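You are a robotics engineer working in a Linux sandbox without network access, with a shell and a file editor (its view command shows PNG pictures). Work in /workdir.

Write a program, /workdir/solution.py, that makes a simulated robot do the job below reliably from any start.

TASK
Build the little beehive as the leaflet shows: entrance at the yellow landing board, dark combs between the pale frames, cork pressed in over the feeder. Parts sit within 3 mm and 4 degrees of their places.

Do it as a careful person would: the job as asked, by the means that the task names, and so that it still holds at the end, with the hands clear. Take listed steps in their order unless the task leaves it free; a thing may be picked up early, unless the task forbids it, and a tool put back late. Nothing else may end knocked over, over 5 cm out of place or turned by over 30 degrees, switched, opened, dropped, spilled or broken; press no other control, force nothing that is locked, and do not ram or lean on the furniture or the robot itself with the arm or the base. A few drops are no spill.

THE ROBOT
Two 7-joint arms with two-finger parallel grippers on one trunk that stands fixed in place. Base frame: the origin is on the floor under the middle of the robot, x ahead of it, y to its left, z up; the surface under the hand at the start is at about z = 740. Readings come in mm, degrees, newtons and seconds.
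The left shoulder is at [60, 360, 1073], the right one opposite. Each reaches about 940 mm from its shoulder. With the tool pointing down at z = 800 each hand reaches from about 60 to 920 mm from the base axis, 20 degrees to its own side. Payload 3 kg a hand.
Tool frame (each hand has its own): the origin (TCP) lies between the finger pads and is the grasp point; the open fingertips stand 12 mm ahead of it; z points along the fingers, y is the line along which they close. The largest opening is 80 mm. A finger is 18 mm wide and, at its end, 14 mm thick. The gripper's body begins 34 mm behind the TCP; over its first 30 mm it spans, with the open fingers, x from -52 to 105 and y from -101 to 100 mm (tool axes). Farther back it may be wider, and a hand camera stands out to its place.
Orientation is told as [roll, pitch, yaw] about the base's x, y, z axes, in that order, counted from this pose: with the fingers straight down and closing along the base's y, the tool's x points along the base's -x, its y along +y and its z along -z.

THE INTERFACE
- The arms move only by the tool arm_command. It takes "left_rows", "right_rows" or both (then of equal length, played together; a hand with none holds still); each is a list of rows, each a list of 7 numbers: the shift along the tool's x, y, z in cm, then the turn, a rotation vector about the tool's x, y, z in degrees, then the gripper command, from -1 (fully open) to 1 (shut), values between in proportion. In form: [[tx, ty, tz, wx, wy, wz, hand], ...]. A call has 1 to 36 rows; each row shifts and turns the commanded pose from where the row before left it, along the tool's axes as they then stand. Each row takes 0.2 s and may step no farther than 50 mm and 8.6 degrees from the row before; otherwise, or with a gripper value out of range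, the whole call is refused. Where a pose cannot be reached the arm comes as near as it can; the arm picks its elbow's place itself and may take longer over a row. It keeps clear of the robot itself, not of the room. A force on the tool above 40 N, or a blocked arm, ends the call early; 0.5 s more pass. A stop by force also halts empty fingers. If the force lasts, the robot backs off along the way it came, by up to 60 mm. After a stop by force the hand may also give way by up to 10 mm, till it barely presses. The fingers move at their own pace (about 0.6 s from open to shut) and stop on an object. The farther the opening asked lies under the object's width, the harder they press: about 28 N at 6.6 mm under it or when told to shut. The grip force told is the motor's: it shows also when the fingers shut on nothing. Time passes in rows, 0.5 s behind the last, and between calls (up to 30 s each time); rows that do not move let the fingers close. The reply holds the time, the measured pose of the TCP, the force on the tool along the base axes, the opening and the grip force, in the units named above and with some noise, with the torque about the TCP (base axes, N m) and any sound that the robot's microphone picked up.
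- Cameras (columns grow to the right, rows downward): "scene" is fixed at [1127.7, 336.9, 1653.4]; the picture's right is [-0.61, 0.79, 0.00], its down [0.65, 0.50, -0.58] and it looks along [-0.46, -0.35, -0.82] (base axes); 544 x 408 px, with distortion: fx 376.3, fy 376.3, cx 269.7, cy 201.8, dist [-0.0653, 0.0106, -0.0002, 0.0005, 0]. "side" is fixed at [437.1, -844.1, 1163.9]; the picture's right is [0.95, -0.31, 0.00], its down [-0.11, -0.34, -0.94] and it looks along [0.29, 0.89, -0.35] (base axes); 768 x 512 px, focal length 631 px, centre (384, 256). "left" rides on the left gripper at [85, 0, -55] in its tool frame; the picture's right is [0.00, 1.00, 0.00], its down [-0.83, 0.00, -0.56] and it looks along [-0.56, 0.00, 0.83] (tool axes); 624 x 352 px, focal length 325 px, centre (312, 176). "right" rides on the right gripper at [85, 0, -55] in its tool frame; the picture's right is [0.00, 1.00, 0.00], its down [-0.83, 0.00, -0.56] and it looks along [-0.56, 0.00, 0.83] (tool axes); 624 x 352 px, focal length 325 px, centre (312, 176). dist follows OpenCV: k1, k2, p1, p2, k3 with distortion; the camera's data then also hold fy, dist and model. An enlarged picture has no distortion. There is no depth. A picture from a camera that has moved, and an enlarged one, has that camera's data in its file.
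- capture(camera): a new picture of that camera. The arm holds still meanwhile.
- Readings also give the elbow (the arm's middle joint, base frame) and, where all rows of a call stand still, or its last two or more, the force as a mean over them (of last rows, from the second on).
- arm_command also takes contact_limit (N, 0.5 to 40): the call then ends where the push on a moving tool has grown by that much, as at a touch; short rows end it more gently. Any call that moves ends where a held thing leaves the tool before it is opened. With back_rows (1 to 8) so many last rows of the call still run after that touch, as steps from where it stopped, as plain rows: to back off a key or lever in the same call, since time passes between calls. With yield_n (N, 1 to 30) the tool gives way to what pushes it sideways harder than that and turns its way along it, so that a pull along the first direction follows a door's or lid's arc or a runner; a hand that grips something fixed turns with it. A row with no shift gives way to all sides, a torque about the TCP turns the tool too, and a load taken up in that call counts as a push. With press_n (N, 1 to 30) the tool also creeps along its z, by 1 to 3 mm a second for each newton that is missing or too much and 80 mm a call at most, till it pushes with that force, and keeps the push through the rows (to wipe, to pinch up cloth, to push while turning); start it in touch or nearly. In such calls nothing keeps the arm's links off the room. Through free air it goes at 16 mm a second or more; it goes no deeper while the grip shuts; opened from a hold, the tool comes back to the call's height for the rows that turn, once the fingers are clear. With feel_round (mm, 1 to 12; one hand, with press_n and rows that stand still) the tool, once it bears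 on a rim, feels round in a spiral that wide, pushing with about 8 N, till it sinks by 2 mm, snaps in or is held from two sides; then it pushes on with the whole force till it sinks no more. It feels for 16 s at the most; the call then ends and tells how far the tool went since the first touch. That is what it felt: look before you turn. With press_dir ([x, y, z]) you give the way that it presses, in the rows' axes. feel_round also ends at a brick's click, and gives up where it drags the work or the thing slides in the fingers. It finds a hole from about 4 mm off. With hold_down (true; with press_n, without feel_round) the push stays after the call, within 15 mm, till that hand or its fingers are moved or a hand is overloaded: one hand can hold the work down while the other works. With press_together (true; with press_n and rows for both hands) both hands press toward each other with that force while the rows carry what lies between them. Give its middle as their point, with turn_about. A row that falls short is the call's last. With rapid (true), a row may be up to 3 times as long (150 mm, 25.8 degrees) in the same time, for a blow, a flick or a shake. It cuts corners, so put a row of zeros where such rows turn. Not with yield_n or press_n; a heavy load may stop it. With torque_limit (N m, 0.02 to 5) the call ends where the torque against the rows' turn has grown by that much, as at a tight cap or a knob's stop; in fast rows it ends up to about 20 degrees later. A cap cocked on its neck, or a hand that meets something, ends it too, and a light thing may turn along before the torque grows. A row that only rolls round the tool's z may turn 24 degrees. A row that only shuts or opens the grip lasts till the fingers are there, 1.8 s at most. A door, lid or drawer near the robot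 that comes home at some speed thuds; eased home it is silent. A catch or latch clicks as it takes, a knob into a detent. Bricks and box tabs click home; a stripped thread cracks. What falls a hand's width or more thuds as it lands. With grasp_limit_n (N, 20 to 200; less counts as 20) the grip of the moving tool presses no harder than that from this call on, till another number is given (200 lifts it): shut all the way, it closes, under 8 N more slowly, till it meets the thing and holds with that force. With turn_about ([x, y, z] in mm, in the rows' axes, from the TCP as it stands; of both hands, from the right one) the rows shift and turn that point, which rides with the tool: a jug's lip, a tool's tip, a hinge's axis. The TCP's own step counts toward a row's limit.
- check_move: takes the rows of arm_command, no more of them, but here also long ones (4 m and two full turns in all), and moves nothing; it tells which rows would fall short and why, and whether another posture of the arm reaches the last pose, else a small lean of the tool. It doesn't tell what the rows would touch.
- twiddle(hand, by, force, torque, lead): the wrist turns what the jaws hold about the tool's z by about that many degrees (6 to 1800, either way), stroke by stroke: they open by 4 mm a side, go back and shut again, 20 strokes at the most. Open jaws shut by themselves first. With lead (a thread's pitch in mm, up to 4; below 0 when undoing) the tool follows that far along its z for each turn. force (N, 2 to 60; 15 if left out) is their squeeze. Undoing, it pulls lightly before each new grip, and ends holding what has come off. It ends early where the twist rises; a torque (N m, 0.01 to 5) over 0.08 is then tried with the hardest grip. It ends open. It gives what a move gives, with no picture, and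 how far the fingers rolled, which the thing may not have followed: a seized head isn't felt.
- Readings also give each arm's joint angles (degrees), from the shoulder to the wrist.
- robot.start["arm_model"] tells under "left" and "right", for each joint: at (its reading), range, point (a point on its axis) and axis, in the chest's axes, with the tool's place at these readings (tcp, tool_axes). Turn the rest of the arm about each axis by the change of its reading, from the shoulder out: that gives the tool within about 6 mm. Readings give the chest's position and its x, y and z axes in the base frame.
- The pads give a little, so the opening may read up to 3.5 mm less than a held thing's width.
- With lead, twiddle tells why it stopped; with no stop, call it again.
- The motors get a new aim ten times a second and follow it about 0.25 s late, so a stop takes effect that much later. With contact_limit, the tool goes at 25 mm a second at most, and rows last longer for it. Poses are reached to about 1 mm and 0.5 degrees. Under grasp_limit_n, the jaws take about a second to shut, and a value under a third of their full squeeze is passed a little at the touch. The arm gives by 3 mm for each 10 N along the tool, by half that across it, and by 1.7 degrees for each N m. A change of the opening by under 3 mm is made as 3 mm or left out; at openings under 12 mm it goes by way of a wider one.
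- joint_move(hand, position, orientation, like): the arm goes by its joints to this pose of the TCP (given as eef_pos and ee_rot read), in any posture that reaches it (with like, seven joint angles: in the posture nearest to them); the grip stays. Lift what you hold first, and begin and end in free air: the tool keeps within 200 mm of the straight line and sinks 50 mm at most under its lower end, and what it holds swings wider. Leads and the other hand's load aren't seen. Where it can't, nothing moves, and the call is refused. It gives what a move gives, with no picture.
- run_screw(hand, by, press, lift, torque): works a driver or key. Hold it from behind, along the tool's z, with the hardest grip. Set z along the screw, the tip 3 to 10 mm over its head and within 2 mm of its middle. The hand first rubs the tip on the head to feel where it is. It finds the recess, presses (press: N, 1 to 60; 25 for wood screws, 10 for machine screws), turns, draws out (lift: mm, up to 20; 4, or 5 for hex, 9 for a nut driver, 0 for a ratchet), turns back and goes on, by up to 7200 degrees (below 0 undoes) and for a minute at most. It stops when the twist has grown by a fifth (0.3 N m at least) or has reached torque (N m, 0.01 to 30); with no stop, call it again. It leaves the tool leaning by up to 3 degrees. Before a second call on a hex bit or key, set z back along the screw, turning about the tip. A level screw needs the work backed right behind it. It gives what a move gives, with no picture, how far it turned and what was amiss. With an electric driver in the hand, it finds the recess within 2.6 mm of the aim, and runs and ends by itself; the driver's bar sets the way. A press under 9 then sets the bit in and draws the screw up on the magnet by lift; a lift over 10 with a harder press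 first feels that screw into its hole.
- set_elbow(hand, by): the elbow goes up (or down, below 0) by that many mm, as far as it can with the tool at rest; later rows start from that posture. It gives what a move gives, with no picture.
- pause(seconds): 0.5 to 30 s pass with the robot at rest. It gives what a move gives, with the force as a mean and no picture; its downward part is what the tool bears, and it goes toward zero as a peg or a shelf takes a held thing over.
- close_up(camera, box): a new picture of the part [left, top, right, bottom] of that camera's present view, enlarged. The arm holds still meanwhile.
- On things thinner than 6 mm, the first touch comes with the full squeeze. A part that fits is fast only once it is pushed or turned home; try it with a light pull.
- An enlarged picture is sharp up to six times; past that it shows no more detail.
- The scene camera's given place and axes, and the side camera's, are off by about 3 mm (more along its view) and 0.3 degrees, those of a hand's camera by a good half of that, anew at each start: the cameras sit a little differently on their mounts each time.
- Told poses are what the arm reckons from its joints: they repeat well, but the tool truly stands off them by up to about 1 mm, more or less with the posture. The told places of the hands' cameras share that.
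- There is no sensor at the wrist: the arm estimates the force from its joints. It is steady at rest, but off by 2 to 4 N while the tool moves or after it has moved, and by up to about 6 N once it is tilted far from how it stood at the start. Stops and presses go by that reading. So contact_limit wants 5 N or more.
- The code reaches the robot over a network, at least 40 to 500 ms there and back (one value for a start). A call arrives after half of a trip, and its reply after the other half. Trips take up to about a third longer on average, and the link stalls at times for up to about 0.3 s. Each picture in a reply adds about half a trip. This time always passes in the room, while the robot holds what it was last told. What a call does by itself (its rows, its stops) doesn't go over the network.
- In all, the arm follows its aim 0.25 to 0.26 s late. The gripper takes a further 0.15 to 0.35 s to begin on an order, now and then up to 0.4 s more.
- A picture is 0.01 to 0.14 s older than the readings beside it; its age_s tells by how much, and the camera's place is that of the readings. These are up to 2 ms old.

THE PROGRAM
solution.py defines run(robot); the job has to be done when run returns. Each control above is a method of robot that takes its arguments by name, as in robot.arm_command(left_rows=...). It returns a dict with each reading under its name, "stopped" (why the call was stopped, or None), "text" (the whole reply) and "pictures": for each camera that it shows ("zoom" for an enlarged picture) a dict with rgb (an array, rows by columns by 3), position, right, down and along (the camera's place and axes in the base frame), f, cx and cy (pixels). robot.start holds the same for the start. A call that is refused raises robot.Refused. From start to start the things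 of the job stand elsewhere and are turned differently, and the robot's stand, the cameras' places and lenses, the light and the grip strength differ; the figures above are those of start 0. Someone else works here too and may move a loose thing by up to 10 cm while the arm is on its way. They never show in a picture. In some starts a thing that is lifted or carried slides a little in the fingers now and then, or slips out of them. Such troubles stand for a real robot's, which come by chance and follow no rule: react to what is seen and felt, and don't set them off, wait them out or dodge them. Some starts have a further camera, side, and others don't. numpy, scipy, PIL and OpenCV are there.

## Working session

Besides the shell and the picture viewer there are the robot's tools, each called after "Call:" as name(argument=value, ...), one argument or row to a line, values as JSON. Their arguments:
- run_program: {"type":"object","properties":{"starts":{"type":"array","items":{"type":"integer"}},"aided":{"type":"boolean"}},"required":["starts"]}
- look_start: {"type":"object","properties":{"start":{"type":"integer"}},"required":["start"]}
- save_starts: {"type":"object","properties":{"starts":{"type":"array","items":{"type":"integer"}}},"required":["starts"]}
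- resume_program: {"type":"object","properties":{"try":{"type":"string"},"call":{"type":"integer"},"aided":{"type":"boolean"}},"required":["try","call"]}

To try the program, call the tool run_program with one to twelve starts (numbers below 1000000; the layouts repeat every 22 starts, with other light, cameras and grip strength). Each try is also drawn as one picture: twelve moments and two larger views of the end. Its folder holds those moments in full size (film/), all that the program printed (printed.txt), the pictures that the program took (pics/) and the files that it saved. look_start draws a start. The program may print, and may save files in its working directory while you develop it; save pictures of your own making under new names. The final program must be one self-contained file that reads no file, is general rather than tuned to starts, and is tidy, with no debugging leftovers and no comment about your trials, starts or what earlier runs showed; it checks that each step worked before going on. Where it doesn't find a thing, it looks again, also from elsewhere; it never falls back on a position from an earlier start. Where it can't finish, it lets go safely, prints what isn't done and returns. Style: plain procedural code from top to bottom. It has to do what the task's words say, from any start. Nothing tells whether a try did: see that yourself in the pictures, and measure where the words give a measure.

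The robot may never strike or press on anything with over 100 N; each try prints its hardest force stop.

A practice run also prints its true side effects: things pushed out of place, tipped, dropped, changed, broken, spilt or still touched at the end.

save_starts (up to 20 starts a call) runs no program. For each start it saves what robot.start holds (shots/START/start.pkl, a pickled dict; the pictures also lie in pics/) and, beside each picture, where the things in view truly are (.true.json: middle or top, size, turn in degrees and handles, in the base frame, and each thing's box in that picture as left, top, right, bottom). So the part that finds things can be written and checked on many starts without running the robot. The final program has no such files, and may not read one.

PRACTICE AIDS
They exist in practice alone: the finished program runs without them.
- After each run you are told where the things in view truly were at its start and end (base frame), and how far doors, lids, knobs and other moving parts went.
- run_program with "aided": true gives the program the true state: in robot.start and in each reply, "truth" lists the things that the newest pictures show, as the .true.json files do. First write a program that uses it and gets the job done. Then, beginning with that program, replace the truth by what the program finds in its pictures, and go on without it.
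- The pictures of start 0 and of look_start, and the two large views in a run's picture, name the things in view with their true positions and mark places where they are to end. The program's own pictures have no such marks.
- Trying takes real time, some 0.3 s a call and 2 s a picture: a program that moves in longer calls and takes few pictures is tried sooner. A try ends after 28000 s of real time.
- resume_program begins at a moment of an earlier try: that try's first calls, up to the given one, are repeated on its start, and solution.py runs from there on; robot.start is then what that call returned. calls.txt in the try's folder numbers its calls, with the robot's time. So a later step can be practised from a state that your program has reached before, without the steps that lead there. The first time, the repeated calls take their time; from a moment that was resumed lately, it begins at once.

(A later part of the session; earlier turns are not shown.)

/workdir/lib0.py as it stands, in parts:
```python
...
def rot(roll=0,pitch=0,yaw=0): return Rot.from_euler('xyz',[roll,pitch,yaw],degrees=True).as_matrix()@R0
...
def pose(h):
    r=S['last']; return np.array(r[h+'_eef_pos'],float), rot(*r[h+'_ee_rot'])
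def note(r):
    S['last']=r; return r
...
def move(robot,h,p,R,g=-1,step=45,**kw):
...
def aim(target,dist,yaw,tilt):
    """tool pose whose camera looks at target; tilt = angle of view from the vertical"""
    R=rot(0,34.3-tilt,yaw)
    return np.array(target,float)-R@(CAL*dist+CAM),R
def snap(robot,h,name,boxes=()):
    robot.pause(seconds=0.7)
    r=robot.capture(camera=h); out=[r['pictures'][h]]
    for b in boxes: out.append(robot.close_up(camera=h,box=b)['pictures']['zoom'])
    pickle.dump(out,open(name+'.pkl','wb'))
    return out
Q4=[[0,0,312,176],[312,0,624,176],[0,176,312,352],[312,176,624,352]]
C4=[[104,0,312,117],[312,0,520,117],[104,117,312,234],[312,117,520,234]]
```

View /workdir/v/r2.png

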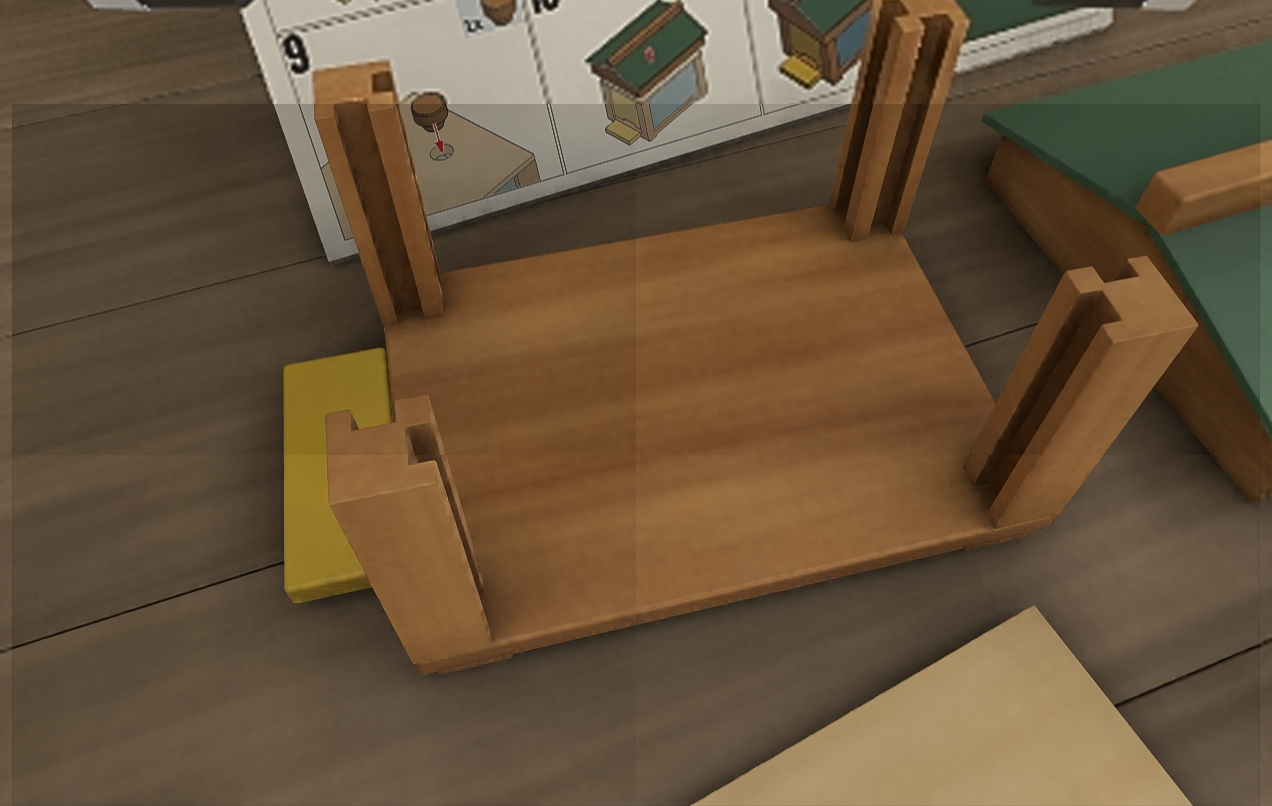

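View /workdir/v/r3.png

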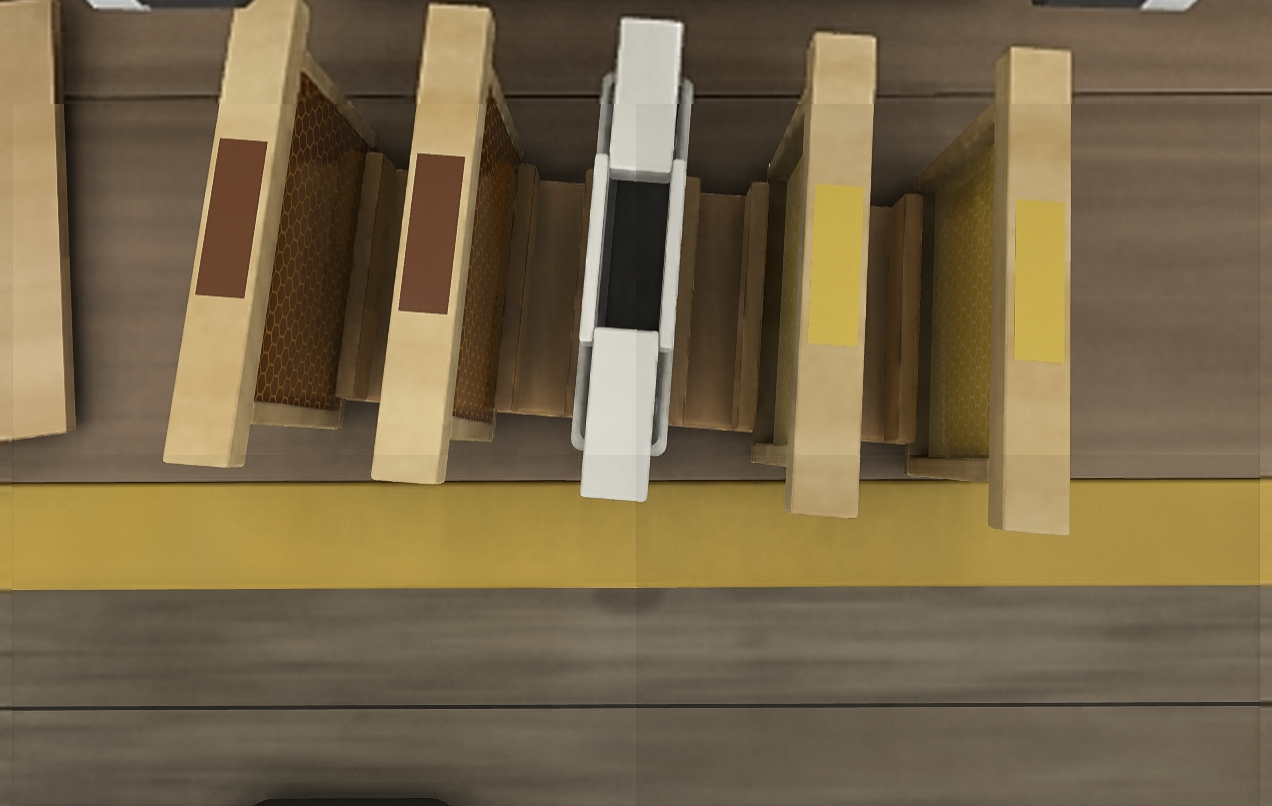

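View /workdir/v/l0.png

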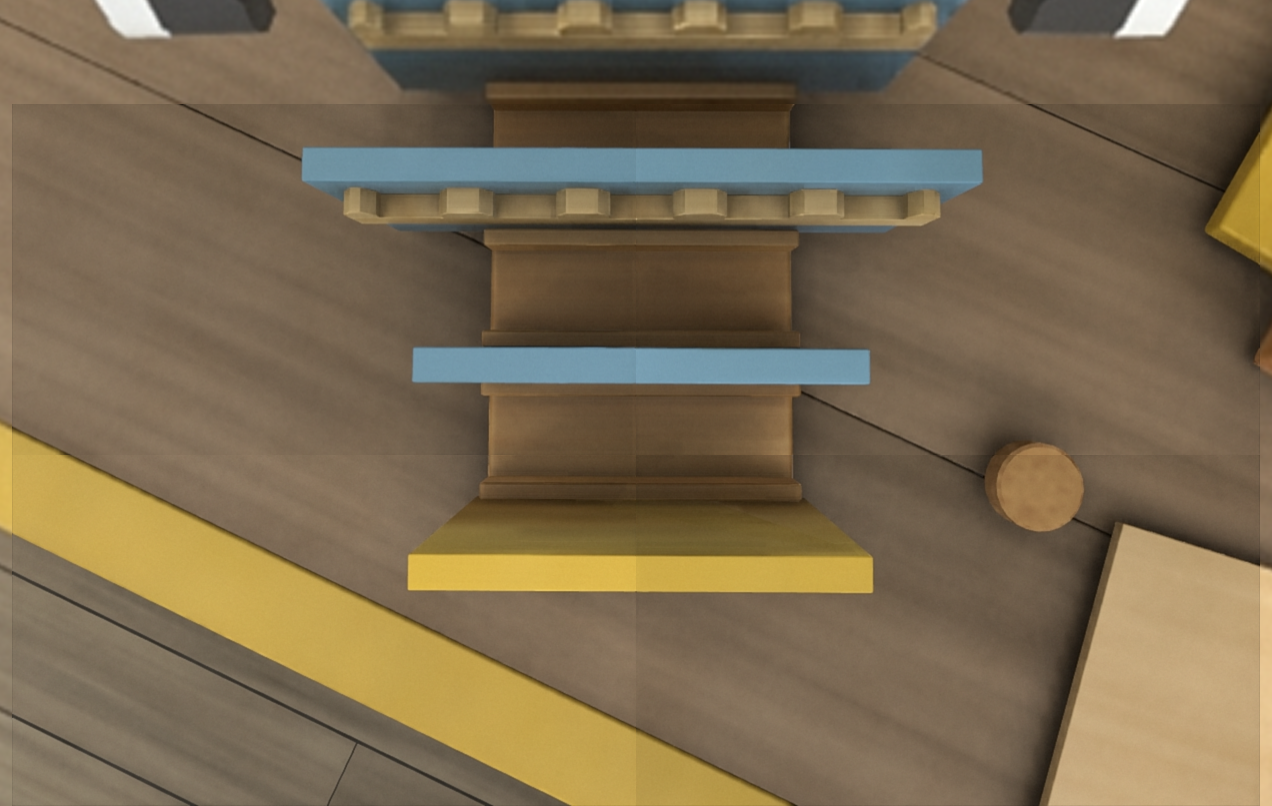

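View /workdir/v/l2.png

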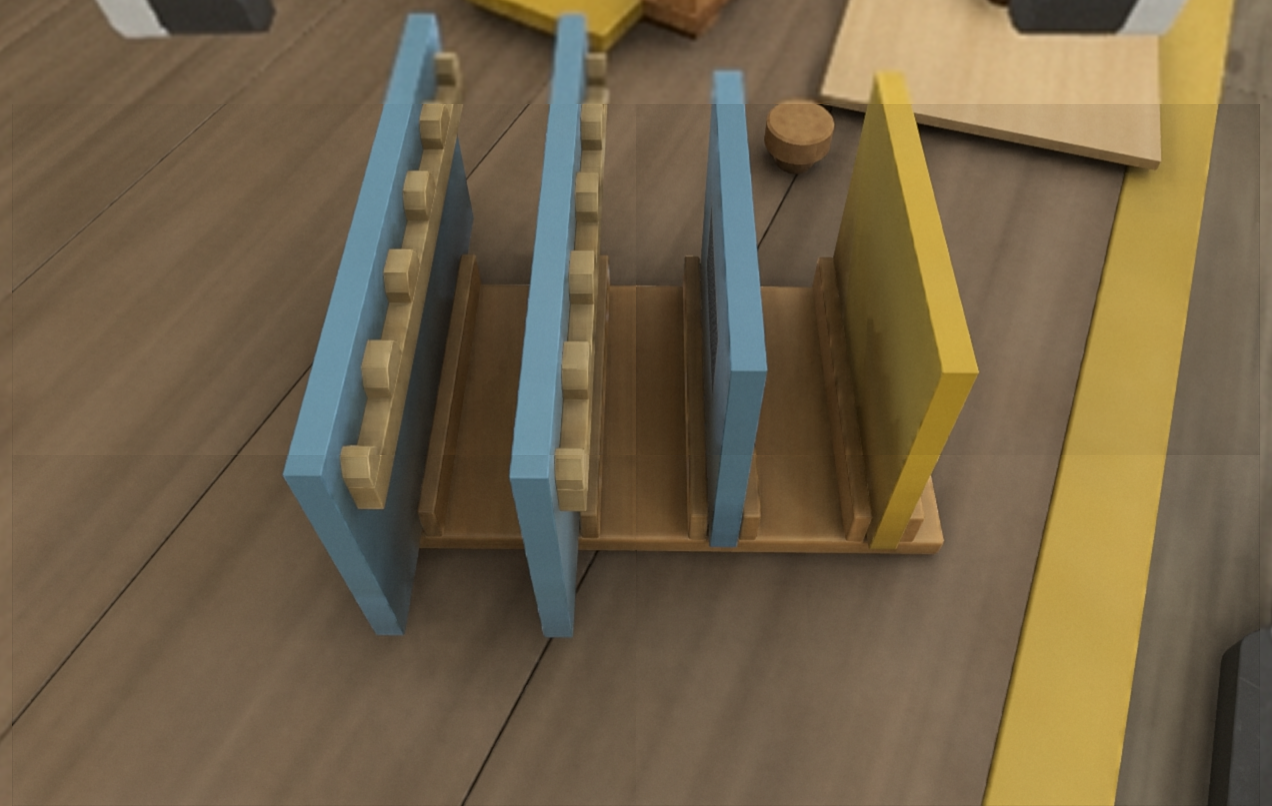

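View /workdir/v/l1.png

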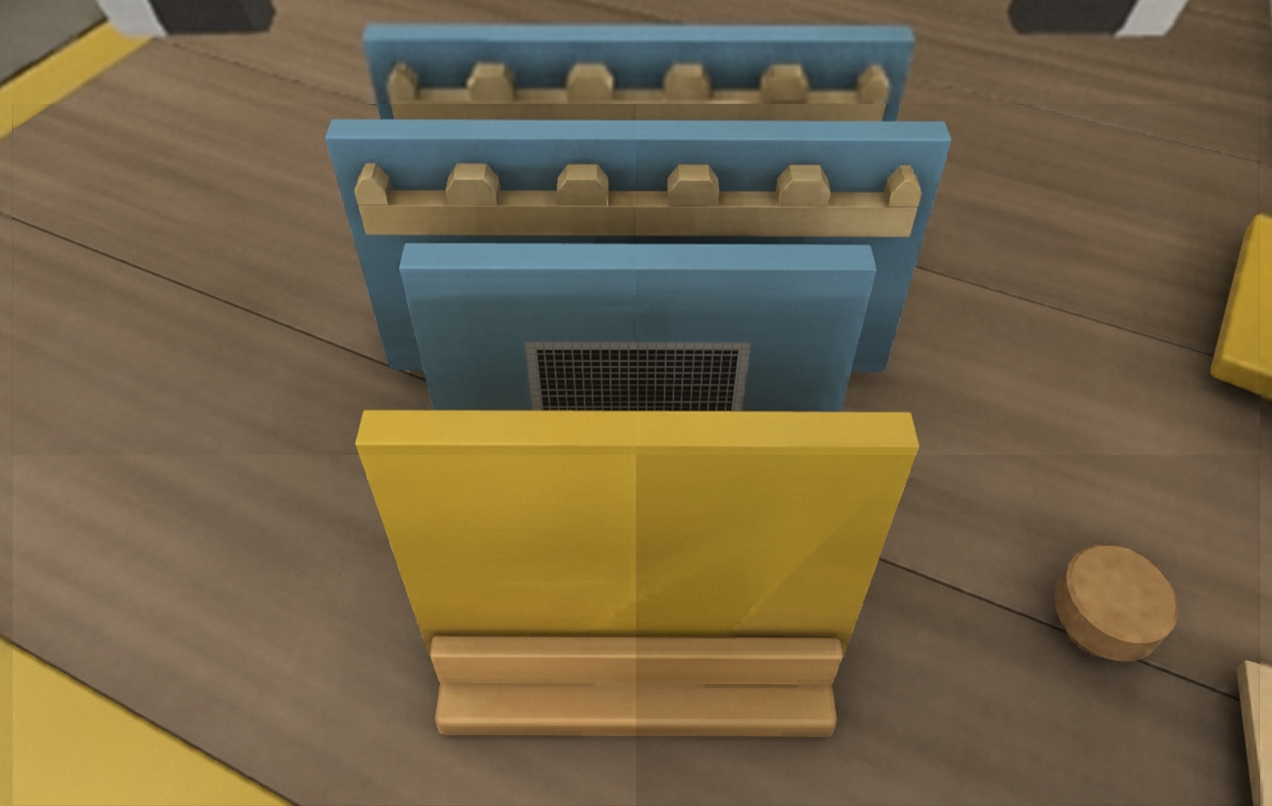

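View /workdir/v/r4.png

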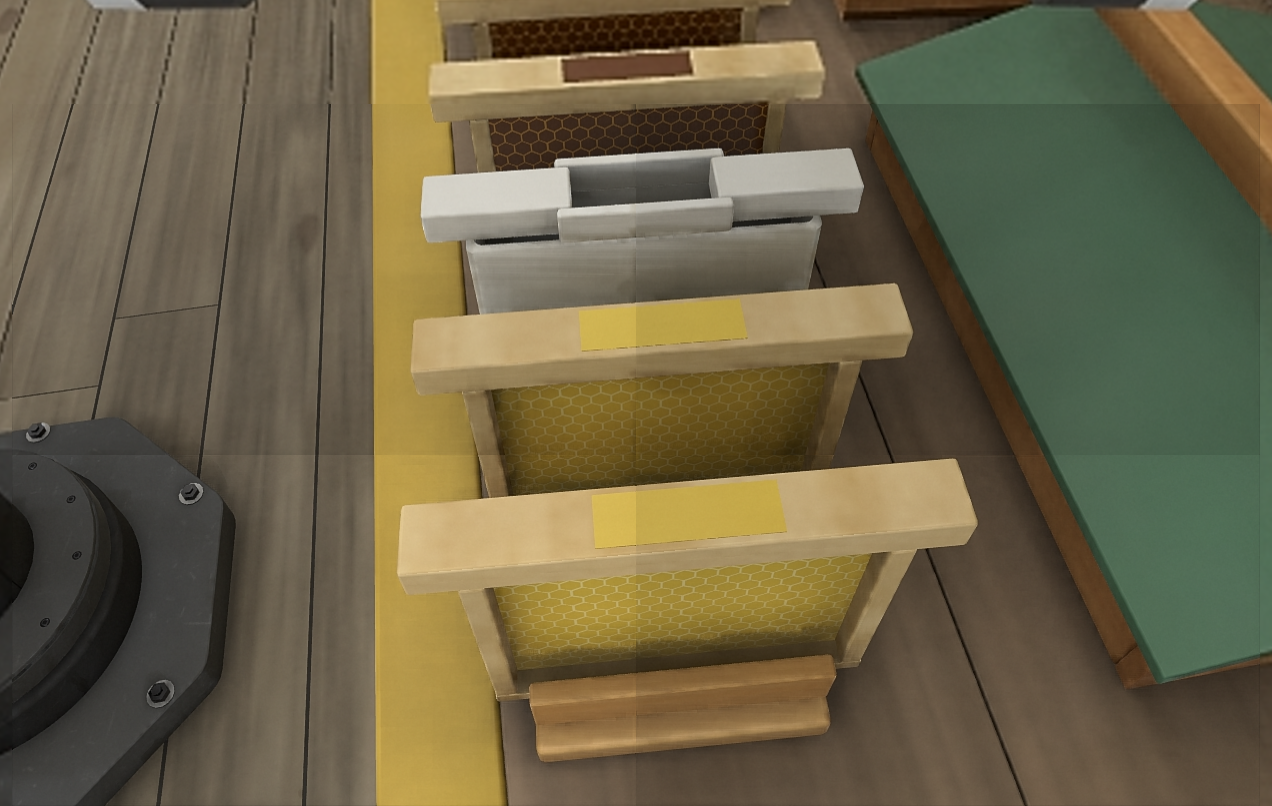

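View /workdir/v/r7.png

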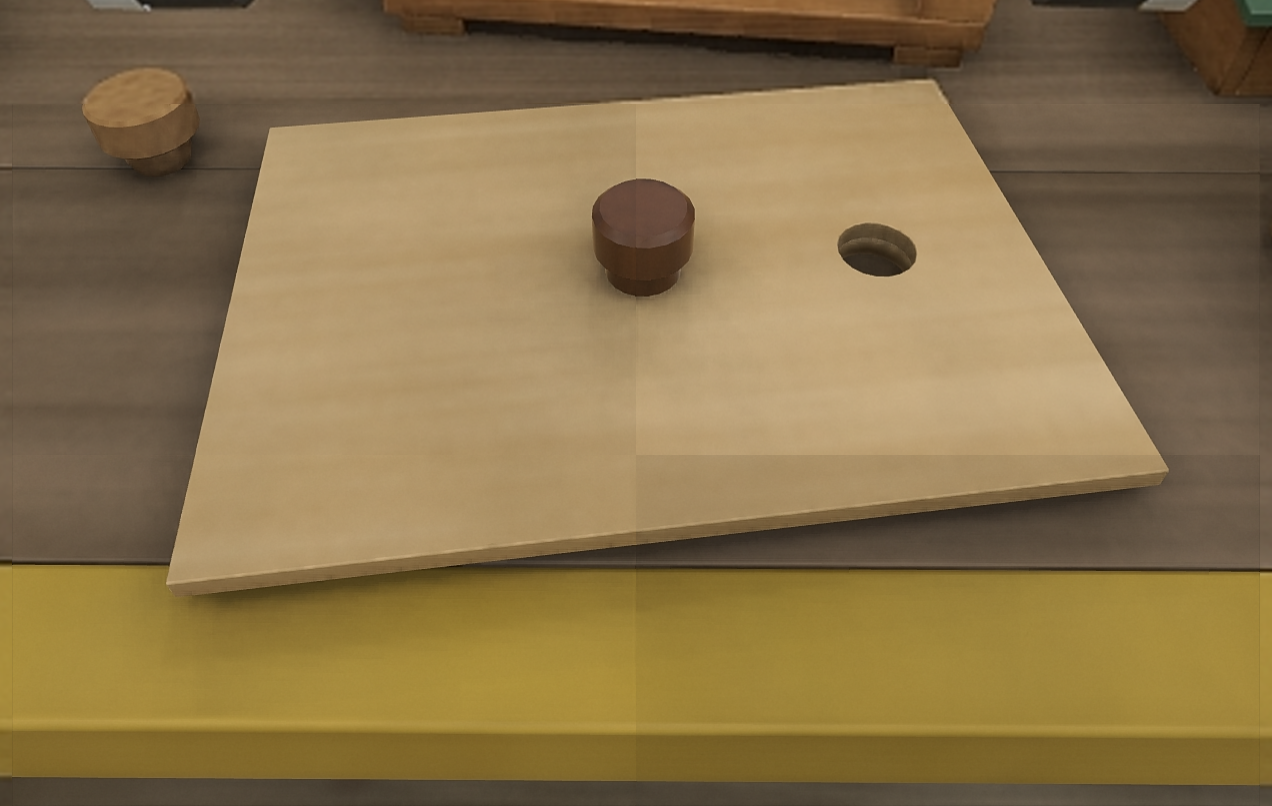

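View /workdir/v/r9.png

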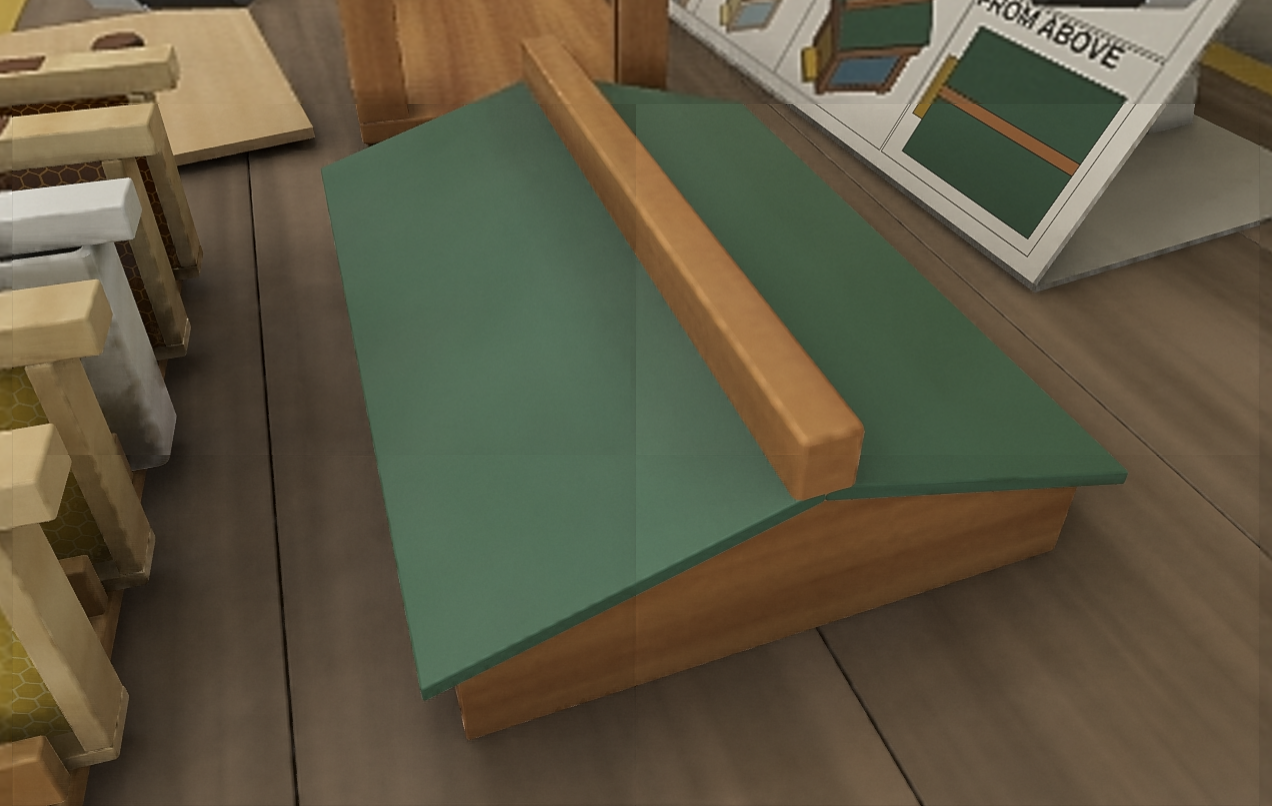

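```bash
cd /workdir; cat > vt.py <<'E'
import pickle,numpy as np,cv2
def project(c,P):
    d=np.asarray(P,float)-c['position']
    z=d@c['along']; x=d@c['right']/z; y=d@c['down']/z
    if 'dist' in c:
        k1,k2,p1,p2,k3=c['dist']; r2=x*x+y*y; g=1+r2*(k1+r2*(k2+r2*k3))
        x,y=x*g+2*p1*x*y+p2*(r2+2*x*x),y*g+p1*(r2+2*y*y)+2*p2*x*y
    u=np.stack([c['cx']+c['f']*x,c['cy']+c.get('fy',c['f'])*y],-1)
    u[z<=1]=-1e4
    return u
def ortho(c,o,ex,ey,w,h,res):
    """picture of plane; o = centre, ex = picture right, ey = picture down"""
    a=(np.arange(int(w/res))+.5)*res-w/2; b=(np.arange(int(h/res))+.5)*res-h/2
    P=np.asarray(o,float)+a[None,:,None]*np.asarray(ex,float)+b[:,None,None]*np.asarray(ey,float)
    u=project(c,P).astype(np.float32)-.5
    return cv2.remap(c['rgb'],u[...,0],u[...,1],cv2.INTER_LINEAR)
E
python3 - <<'E'
from vt import *
ims=[]
for i in range(12):
    s=pickle.load(open(f'shots/{i}/start.pkl','rb'))
    im=ortho(s['pictures']['scene'],[900,0,740],[0,-1,0],[-1,0,0],2000,1000,4)
    for y in range(-800,801,200): cv2.line(im,(int(250-y/4),0),(int(250-y/4),250),(255,0,0) if y==0 else (0,255,255),1)
    for x in range(500,1300,200): cv2.line(im,(0,int(125-(x-900)/4)),(500,int(125-(x-900)/4)),(0,255,255),1)
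    ims.append(im)
cv2.imwrite('v/m.png',np.vstack([np.hstack(ims[r*3:r*3+3]) for r in range(4)])[...,::-1])
E
```

```text
(no output)
```

View /workdir/v/m.png

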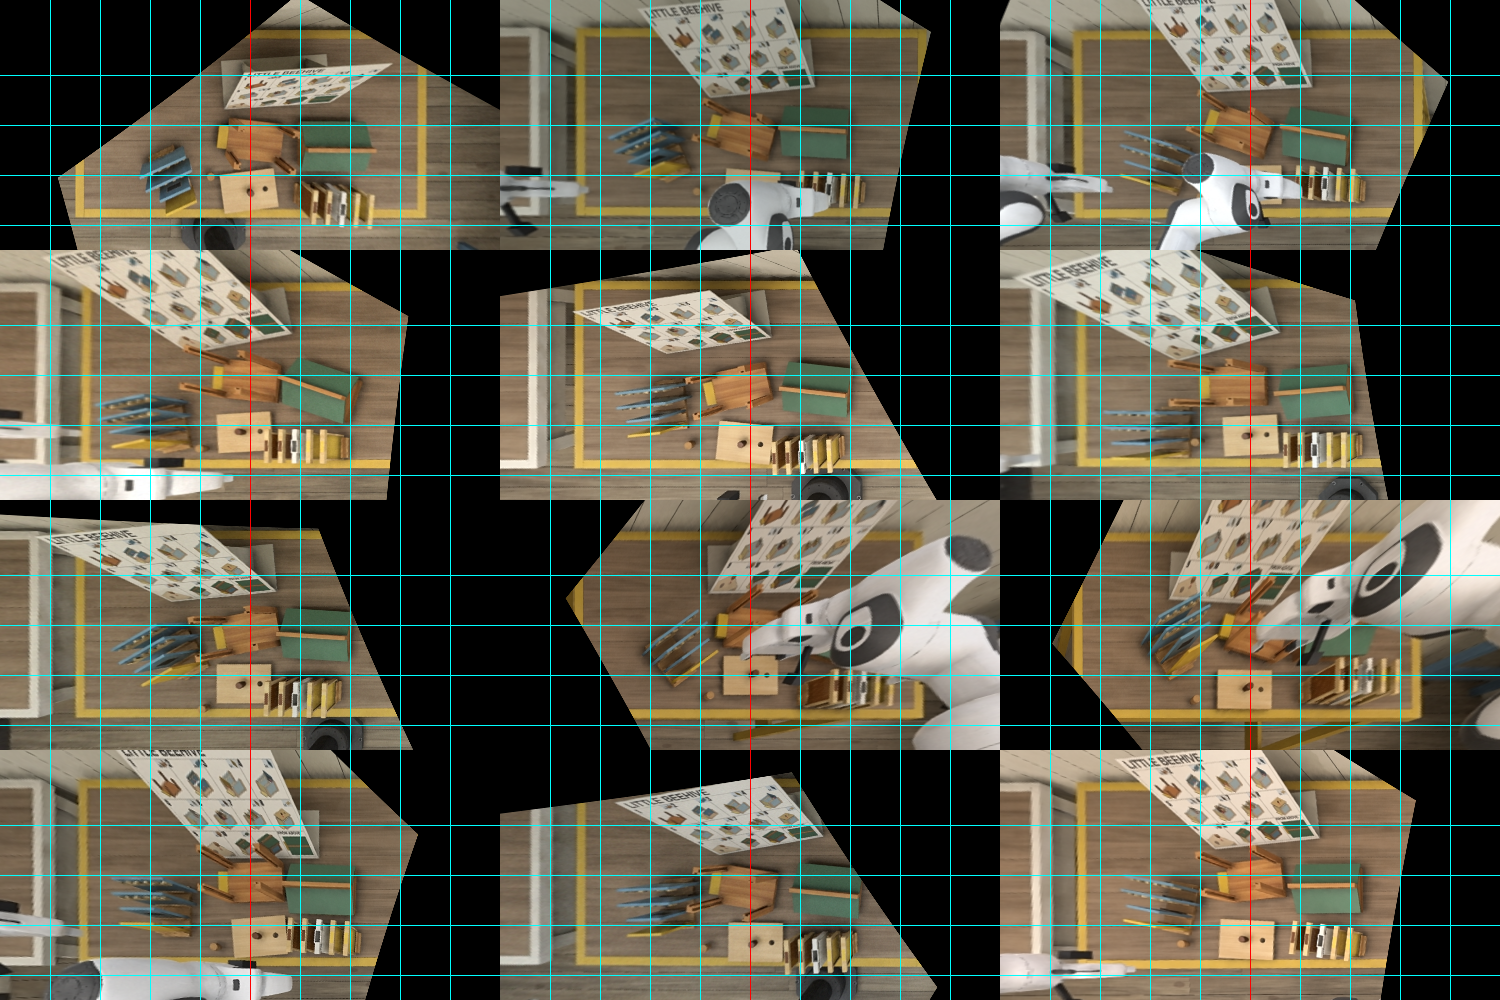

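```bash
cd /workdir; cat >> lib0.py <<'E'
def grip(robot,h,g,**kw):
    r=note(robot.arm_command(**{h+'_rows':[[0,0,0,0,0,0,g]]},**kw)); print('grip',g,r[h+'_gripper_width'],r[h+'_grip_force'],r[h+'_contact_force'],r['time']); return r
def gw(w): return 1-w/40
def chk(robot,h,p,R):
    p0,Ra=pose(h); rv=Rot.from_matrix(Ra.T@R).as_rotvec(degrees=True)
    r=robot.check_move(**{h+'_rows':[[*map(float,Ra.T@(np.array(p)-p0)/10),*map(float,rv),-1]]}); print('check',p,r['text'])
E
cat lib0.py > solution.py; cat >> solution.py <<'E'
def run(robot):
    note(robot.start)
    for p,y in (([910,-16,860],90),([910,-16,860],-90),([846,-9,860],0),([863,295,860],90),([863,295,860],-90),([863,295,980],90),([740,0,980],90),([740,0,980],-90),([670,-96,980],0)):
        chk(robot,'left',p,rot(0,0,y))
    for p,y in (([863,-289,812],90),([863,-289,812],-90),([840,-330,812],90),([840,-330,812],-90),([670,0,980],90),([670,0,980],-90)):
        chk(robot,'right',p,rot(0,0,y))
    r=move(robot,'right',[600,-400,1100],rot())
    R=rot(0,0,8)
    move(robot,'left',[644,11,900],R,gw(50))
    move(robot,'left',[644,11,767],R,gw(50),step=25)
    grip(robot,'left',1)
    move(robot,'left',[644,11,950],R,1,step=25)
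    r=robot.pause(seconds=1); print(r['text'])
    snap(robot,'left','c0')
    R=rot(0,0,90)
    move(robot,'left',[660,570,950],R,1)
    move(robot,'left',[660,570,775],R,1)
    move(robot,'left',[660,570,760],R,1,contact_limit=6)
    grip(robot,'left',gw(50))
    move(robot,'left',[660,570,1000],R,gw(50))
    a=np.radians(-96); u=np.array([np.cos(a),np.sin(a),0]); n=np.array([-np.sin(a),np.cos(a),0])
    c=np.array([846,10,0])+19*u
    P=c-95*u-65*n+[0,0,850]
    R=rot(0,-20,-6)
    move(robot,'left',P-100*R[:,2],R,gw(60))
    snap(robot,'left','c1',C4)
    move(robot,'left',P,R,gw(60),step=20)
    grip(robot,'left',1)
    r=move(robot,'left',P+[-20,0,0],R,1,contact_limit=15)
    print(r['text'])
    if not r['stopped']:
        r=move(robot,'left',[665-65,90,850],rot(0,-20,0),1,step=10)
        print(r['text'])
    grip(robot,'left',gw(60))
    p,R=pose('left')
    move(robot,'left',p-100*R[:,2],R,gw(60),step=20)
    move(robot,'left',[600,100,1100],rot(),gw(60))
    snap(robot,'left','c2',C4)
E
```

```text
(no output)
```

Call:
run_program(
  starts=[0],
  aided=true,
)

```text
start 0: the program ran to its end; ended at 45 s after 48 calls; force stops 0; side effects: none; picture: runs/006_start0/film.png
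truly, at the start (base frame, mm): hive floor middle [846.0, 10.0, 802.0], turned -96.0 degrees; long wall middle [729.0, 327.0, 802.0], turned 115.0 degrees; long wall middle [777.0, 349.0, 802.0], turned 115.0 degrees; entrance wall middle [638.0, 285.0, 802.0], turned -65.0 degrees; vent wall middle [685.0, 307.0, 802.0], turned -65.0 degrees; foundation frame middle [616.0, -391.0, 794.0], turned -5.0 degrees; comb frame middle [628.0, -241.0, 794.0], turned -5.0 degrees; comb frame middle [632.0, -191.0, 794.0], turned -5.0 degrees; foundation frame middle [620.0, -341.0, 794.0], turned -5.0 degrees; frame feeder middle [624.0, -291.0, 794.0], turned -5.0 degrees; inner cover middle [644.0, 11.0, 757.0], turned -82.0 degrees; hive roof middle [828.0, -302.0, 780.0], turned -90.0 degrees; cork middle [705.0, 164.0, 752.0], turned -85.0 degrees; slotted stand middle [709.0, 318.0, 754.0], turned -65.0 degrees; slotted stand middle [624.0, -291.0, 754.0], turned -5.0 degrees
truly, at the end (base frame, mm): hive floor middle [670.0, 15.0, 802.0], turned -90.0 degrees; long wall middle [729.0, 327.0, 802.0], turned 115.0 degrees; long wall middle [777.0, 349.0, 802.0], turned 115.0 degrees; entrance wall middle [638.0, 285.0, 802.0], turned -65.0 degrees; vent wall middle [685.0, 307.0, 802.0], turned -65.0 degrees; foundation frame middle [616.0, -391.0, 794.0], turned -5.0 degrees; comb frame middle [628.0, -241.0, 794.0], turned -5.0 degrees; comb frame middle [632.0, -191.0, 794.0], turned -5.0 degrees; foundation frame middle [620.0, -341.0, 794.0], turned -5.0 degrees; frame feeder middle [624.0, -291.0, 794.0], turned -5.0 degrees; inner cover middle [660.0, 569.0, 757.0], turned 0.0 degrees; hive roof middle [828.0, -302.0, 780.0], turned -90.0 degrees; cork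 middle [705.0, 164.0, 752.0], turned -85.0 degrees; slotted stand middle [624.0, -291.0, 754.0], turned -5.0 degrees; slotted stand middle [709.0, 318.0, 754.0], turned -65.0 degrees
 was asked; the commanded pose now lies on the row's line, as far along as the tool got t 20.1 []
grip -0.25 49.6 0.1 [-0.9, -1.8, 0.4] 21.3
left move [ 660  570 1000] err [ 0.2  0.3 -0.1] [0.  0.  0.3] F [-1.7, -1.6, 0.6] w 49.6 None t 23.1 []
left move [755.3  96.  944. ] err [-0.3  0.8 -1.5] [ 0.09 -0.01 -0.17] F [-1.8, -0.4, 1.4] w 59.4 None t 27.1 []
left move [789.3  92.4 850. ] err [-0.4 -0.9  0.6] [0.11 0.19 0.33] F [-3.3, 0.0, -0.6] w 59.4 None t 31.6 []
grip 1 24.1 28.2 [-4.2, 0.4, -0.7] 33.0
left move [769.3  92.4 850. ] err [0.4 0.4 0.4] [-0.   0.   0.4] F [-1.3, 0.9, 2.1] w 24.1 None t 34.4 []
time: 34.4
left_eef_pos: [769.7, 92.8, 850.4]
left_ee_rot: [0.0, -20.0, -5.6]
left_contact_force: [-1.3, 0.9, 2.1]
left_wrist_torque: [0.15, -0.13, 0.25]
left_gripper_width: 24.1
left_grip_force: 28.0
left_joint angles: [19.9, 45.2, 0.9, 90.9, -13.5, 25.2, 26.2]
left_elbow: [325.0, 262.1, 1237.1]
right_eef_pos: [600.0, -399.9, 1099.6]
right_ee_rot: [0.0, 0.0, 0.0]
right_contact_force: [-0.2, 0.0, 0.6]
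right_wrist_torque: [0.09, 0.31, -0.07]
right_gripper_width: 80.1
right_grip_force: 0.0
right_joint angles: [-0.5, -2.3, -3.7, 116.9, -0.2, 65.3, -4.1]
right_elbow: [129.9, -366.0, 1392.0]
left joints allow a turn about the tool's z of: [260.0, -130.0]
chest position: [0.1, -0.0, 1072.8]
chest axes: [[1.0, 0.0, 0.0], [0.0, 1.0, 0.0], [0.0, 0.0, 1.0]]
left move [600  90 850] err [-0.4  1.3 -0.7] [-0.  -0.1 -0.2] F [-1.4, -1.3, 0.6] w 24.1 None t 38.4 []
time: 38.4
left_eef_pos: [599.6, 91.3, 849.3]
left_ee_rot: [0.0, -20.1, -0.2]
left_contact_force: [-1.4, -1.3, 0.6]
left_wrist_torque: [0.09, 0.13, 0.22]
left_gripper_width: 24.1
left_grip_force: 28.0
left_joint angles: [37.7, 25.5, -12.1, 127.2, -21.6, 10.6, 48.0]
left_elbow: [236.0, 246.0, 1323.1]
right_eef_pos: [600.0, -399.9, 1099.6]
right_ee_rot: [0.0, 0.0, 0.0]
right_contact_force: [0.0, -0.5, 0.8]
right_wrist_torque: [0.08, 0.34, -0.11]
right_gripper_width: 80.1
right_grip_force: 0.1
right_joint angles: [-0.5, -2.3, -3.7, 116.9, -0.2, 65.3, -4.1]
right_elbow: [129.9, -366.0, 1392.0]
left joints allow a turn about the tool's z of: [290.0, -130.0]
chest position: [0.1, -0.1, 1072.8]
chest axes: [[1.0, 0.0, 0.0], [0.0, 1.0, 0.0001], [0.0, -0.0001, 1.0]]
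grip -0.5 59.9 0.0 [-1.6, -1.0, 0.6] 39.6
left move [565.2  91.5 943.2] err [-0.5 -0.4  0.5] [ 0.  -0.  -0.1] F [-1.8, -0.4, 0.3] w 59.9 None t 41.5 []
left move [ 600  100 1100] err [0.3 1.1 0. ] [-0.2  0.1 -0.3] F [-1.0, -1.4, 0.0] w 59.9 None t 43.0 []
```

```bash
cd /workdir; grep -v "^\(left\|right\)_\|^chest" runs/006_start0/printed.txt | head -40
```

```text
check [910, -16, 860] left hand would fall short: row 1 (row 1: the arm is stretched; short by 134.0 mm and 29.0 degrees; no clear posture reaches the last pose from here)
check [910, -16, 860] left hand would fall short: row 1 (row 1: the arm is stretched; short by 135.0 mm and 30.0 degrees; no clear posture reaches the last pose from here)
check [846, -9, 860] left hand would fall short: row 1 (row 1: the arm is stretched; short by 70.0 mm and 0.0 degrees; no clear posture reaches the last pose from here)
check [863, 295, 860] every row is in reach
check [863, 295, 860] every row is in reach
check [863, 295, 980] left hand would fall short: row 1 (row 1: the arm is stretched; short by 8.0 mm and 2.0 degrees; no clear posture reaches the last pose from here; it does with the tool turned by [0.0, -30.0, 0.0] degrees about the base axes)
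check [740, 0, 980] every row is in reach
check [740, 0, 980] every row is in reach
check [670, -96, 980] left hand would fall short: row 1 (row 1: the arm would meet the other arm; short by 18.0 mm and 0.0 degrees; no clear posture reaches the last pose from here; it does with the tool turned by [-15.0, 0.0, 0.0] degrees about the base axes)
check [863, -289, 812] every row is in reach
check [863, -289, 812] every row is in reach
check [840, -330, 812] every row is in reach
check [840, -330, 812] every row is in reach
check [670, 0, 980] every row is in reach
check [670, 0, 980] every row is in reach
right move [ 600 -400 1100] err [ 0.2 -0.5 -0.5] [ 0.2 -0.1  0.1] F [-0.4, 1.1, 0.5] w 80.1 None t 3.1 []
left move [644  11 900] err [-0.2 -0.8  0.1] [0.2  0.03 0.2 ] F [-2.1, 0.2, -0.4] w 50.1 None t 4.8 []
left move [644  11 767] err [ 0.6 -0.2  0.2] [0.  0.  0.1] F [-0.2, -0.7, 0.6] w 50.1 None t 6.7 []
grip 1 25.8 28.0 [0.0, -0.8, 0.7] 8.6
left move [644  11 950] err [-0.1  0.6 -0.2] [ 0.01 -0.1   0.2 ] F [-0.7, -1.0, -1.8] w 25.5 None t 10.8 []
time: 12.5
left move [660 570 950] err [ 0.9  0.  -1.3] [-0.1 -0.1 -0.1] F [-0.1, -0.2, -1.2] w 25.5 None t 17.3 []
left move [660 570 775] err [-0.8 -0.4  0.4] [-0.1  0.1 -0.1] F [-0.8, -0.9, -1.1] w 25.5 None t 18.7 []
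left move [660 570 760] err [0.4 0.  7.1] [-0.1  0.1 -0.2] F [-1.2, -1.2, 0.2] w 25.5 stopped in row 1 (left hand): the force on the tool changed by as much as was asked; the commanded pose now lies on the row's line, as far along as the tool got t 20.1 []
grip -0.25 49.6 0.1 [-0.9, -1.8, 0.4] 21.3
left move [ 660  570 1000] err [ 0.2  0.3 -0.1] [0.  0.  0.3] F [-1.7, -1.6, 0.6] w 49.6 None t 23.1 []
left move [755.3  96.  944. ] err [-0.3  0.8 -1.5] [ 0.09 -0.01 -0.17] F [-1.8, -0.4, 1.4] w 59.4 None t 27.1 []
left move [789.3  92.4 850. ] err [-0.4 -0.9  0.6] [0.11 0.19 0.33] F [-3.3, 0.0, -0.6] w 59.4 None t 31.6 []
grip 1 24.1 28.2 [-4.2, 0.4, -0.7] 33.0
left move [769.3  92.4 850. ] err [0.4 0.4 0.4] [-0.   0.   0.4] F [-1.3, 0.9, 2.1] w 24.1 None t 34.4 []
time: 34.4
left joints allow a turn about the tool's z of: [260.0, -130.0]
left move [600  90 850] err [-0.4  1.3 -0.7] [-0.  -0.1 -0.2] F [-1.4, -1.3, 0.6] w 24.1 None t 38.4 []
time: 38.4
left joints allow a turn about the tool's z of: [290.0, -130.0]
grip -0.5 59.9 0.0 [-1.6, -1.0, 0.6] 39.6
left move [565.2  91.5 943.2] err [-0.5 -0.4  0.5] [ 0.  -0.  -0.1] F [-1.8, -0.4, 0.3] w 59.9 None t 41.5 []
left move [ 600  100 1100] err [0.3 1.1 0. ] [-0.2  0.1 -0.3] F [-1.0, -1.4, 0.0] w 59.9 None t 43.0 []
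```

View /workdir/runs/006_start0/film.png

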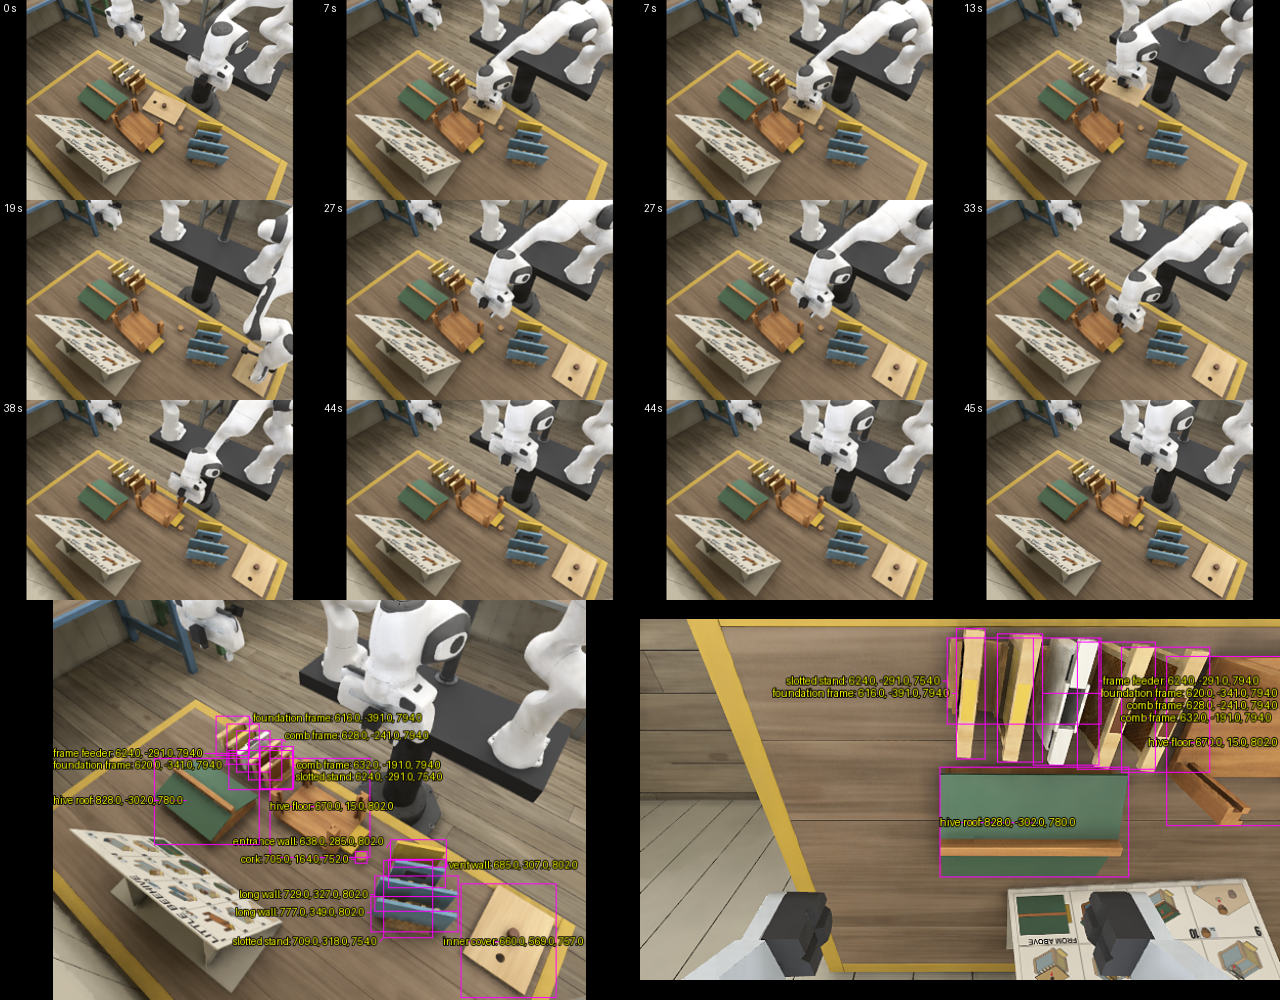

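```bash
cd /workdir; cat lib0.py > solution.py; cat >> solution.py <<'E'
def look(robot,h,name,tg,d,yaw,tilt,boxes=C4,zs=1000,g=-1):
    p,R=aim(tg,d,yaw,tilt)
    q,Rq=pose(h)
    move(robot,h,[*q[:2],max(q[2],zs)],Rq,g)
    move(robot,h,[*p[:2],max(p[2],zs)],R,g)
    move(robot,h,p,R,g)
    snap(robot,h,name,boxes)
Z=[[234,132,390,220]]
def run(robot):
    note(robot.start)
    move(robot,'right',[450,-550,1100],rot())
    look(robot,'left','p0',[605,91,865],150,0,12,Z)
    look(robot,'left','p1',[605,91,865],150,110,40,Z)
    for i,(yaw,tilt) in enumerate([(0,20),(90,30),(-90,30),(-45,35),(45,35)]):
        look(robot,'left',f'f{i}',[670,0,830],300,yaw,tilt,Q4)
    look(robot,'left','w0',[729,327,840],200,25,50,C4)
    look(robot,'left','k0',[705,164,752],200,-80,62,Z,zs=1000)
    # cover in the air, seen from the other hand
    R=rot(0,0,90)
    q,Rq=pose('left'); move(robot,'left',[*q[:2],1000],Rq)
    move(robot,'left',[660,569,1000],R,gw(50))
    move(robot,'left',[660,569,767],R,gw(50))
    grip(robot,'left',1)
    move(robot,'left',[660,569,1000],R,1)
    move(robot,'left',[600,200,1200],R,1)
    p,Rr=aim([600,200,1180],330,80,105)
    move(robot,'right',p,Rr)
    snap(robot,'right','u0',C4)
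    move(robot,'right',[600,-450,1100],rot())
    move(robot,'left',[660,569,1000],R,1)
    move(robot,'left',[660,569,767.5],R,1)
    grip(robot,'left',gw(50))
    move(robot,'left',[660,569,1000],R,gw(50))
    Rr=rot(0,0,90)
    move(robot,'right',[828,-302,900],Rr,gw(40))
    move(robot,'right',[828,-302,815],Rr,gw(40))
    grip(robot,'right',1)
    move(robot,'right',[828,-302,900],Rr,1)
    move(robot,'right',[620,-200,1250],Rr,1)
    print(robot.pause(seconds=1)['text'])
    p,Rl=aim([620,-200,1180],380,-80,115)
    move(robot,'left',[600,400,1000],rot(0,0,-80))
    move(robot,'left',p,Rl)
    snap(robot,'left','u1',C4)
E
tail -3 runs/006_start0/calls.txt
```

```text
46 44.8 s close_up
47 45.0 s close_up
48 45.1 s close_up
```

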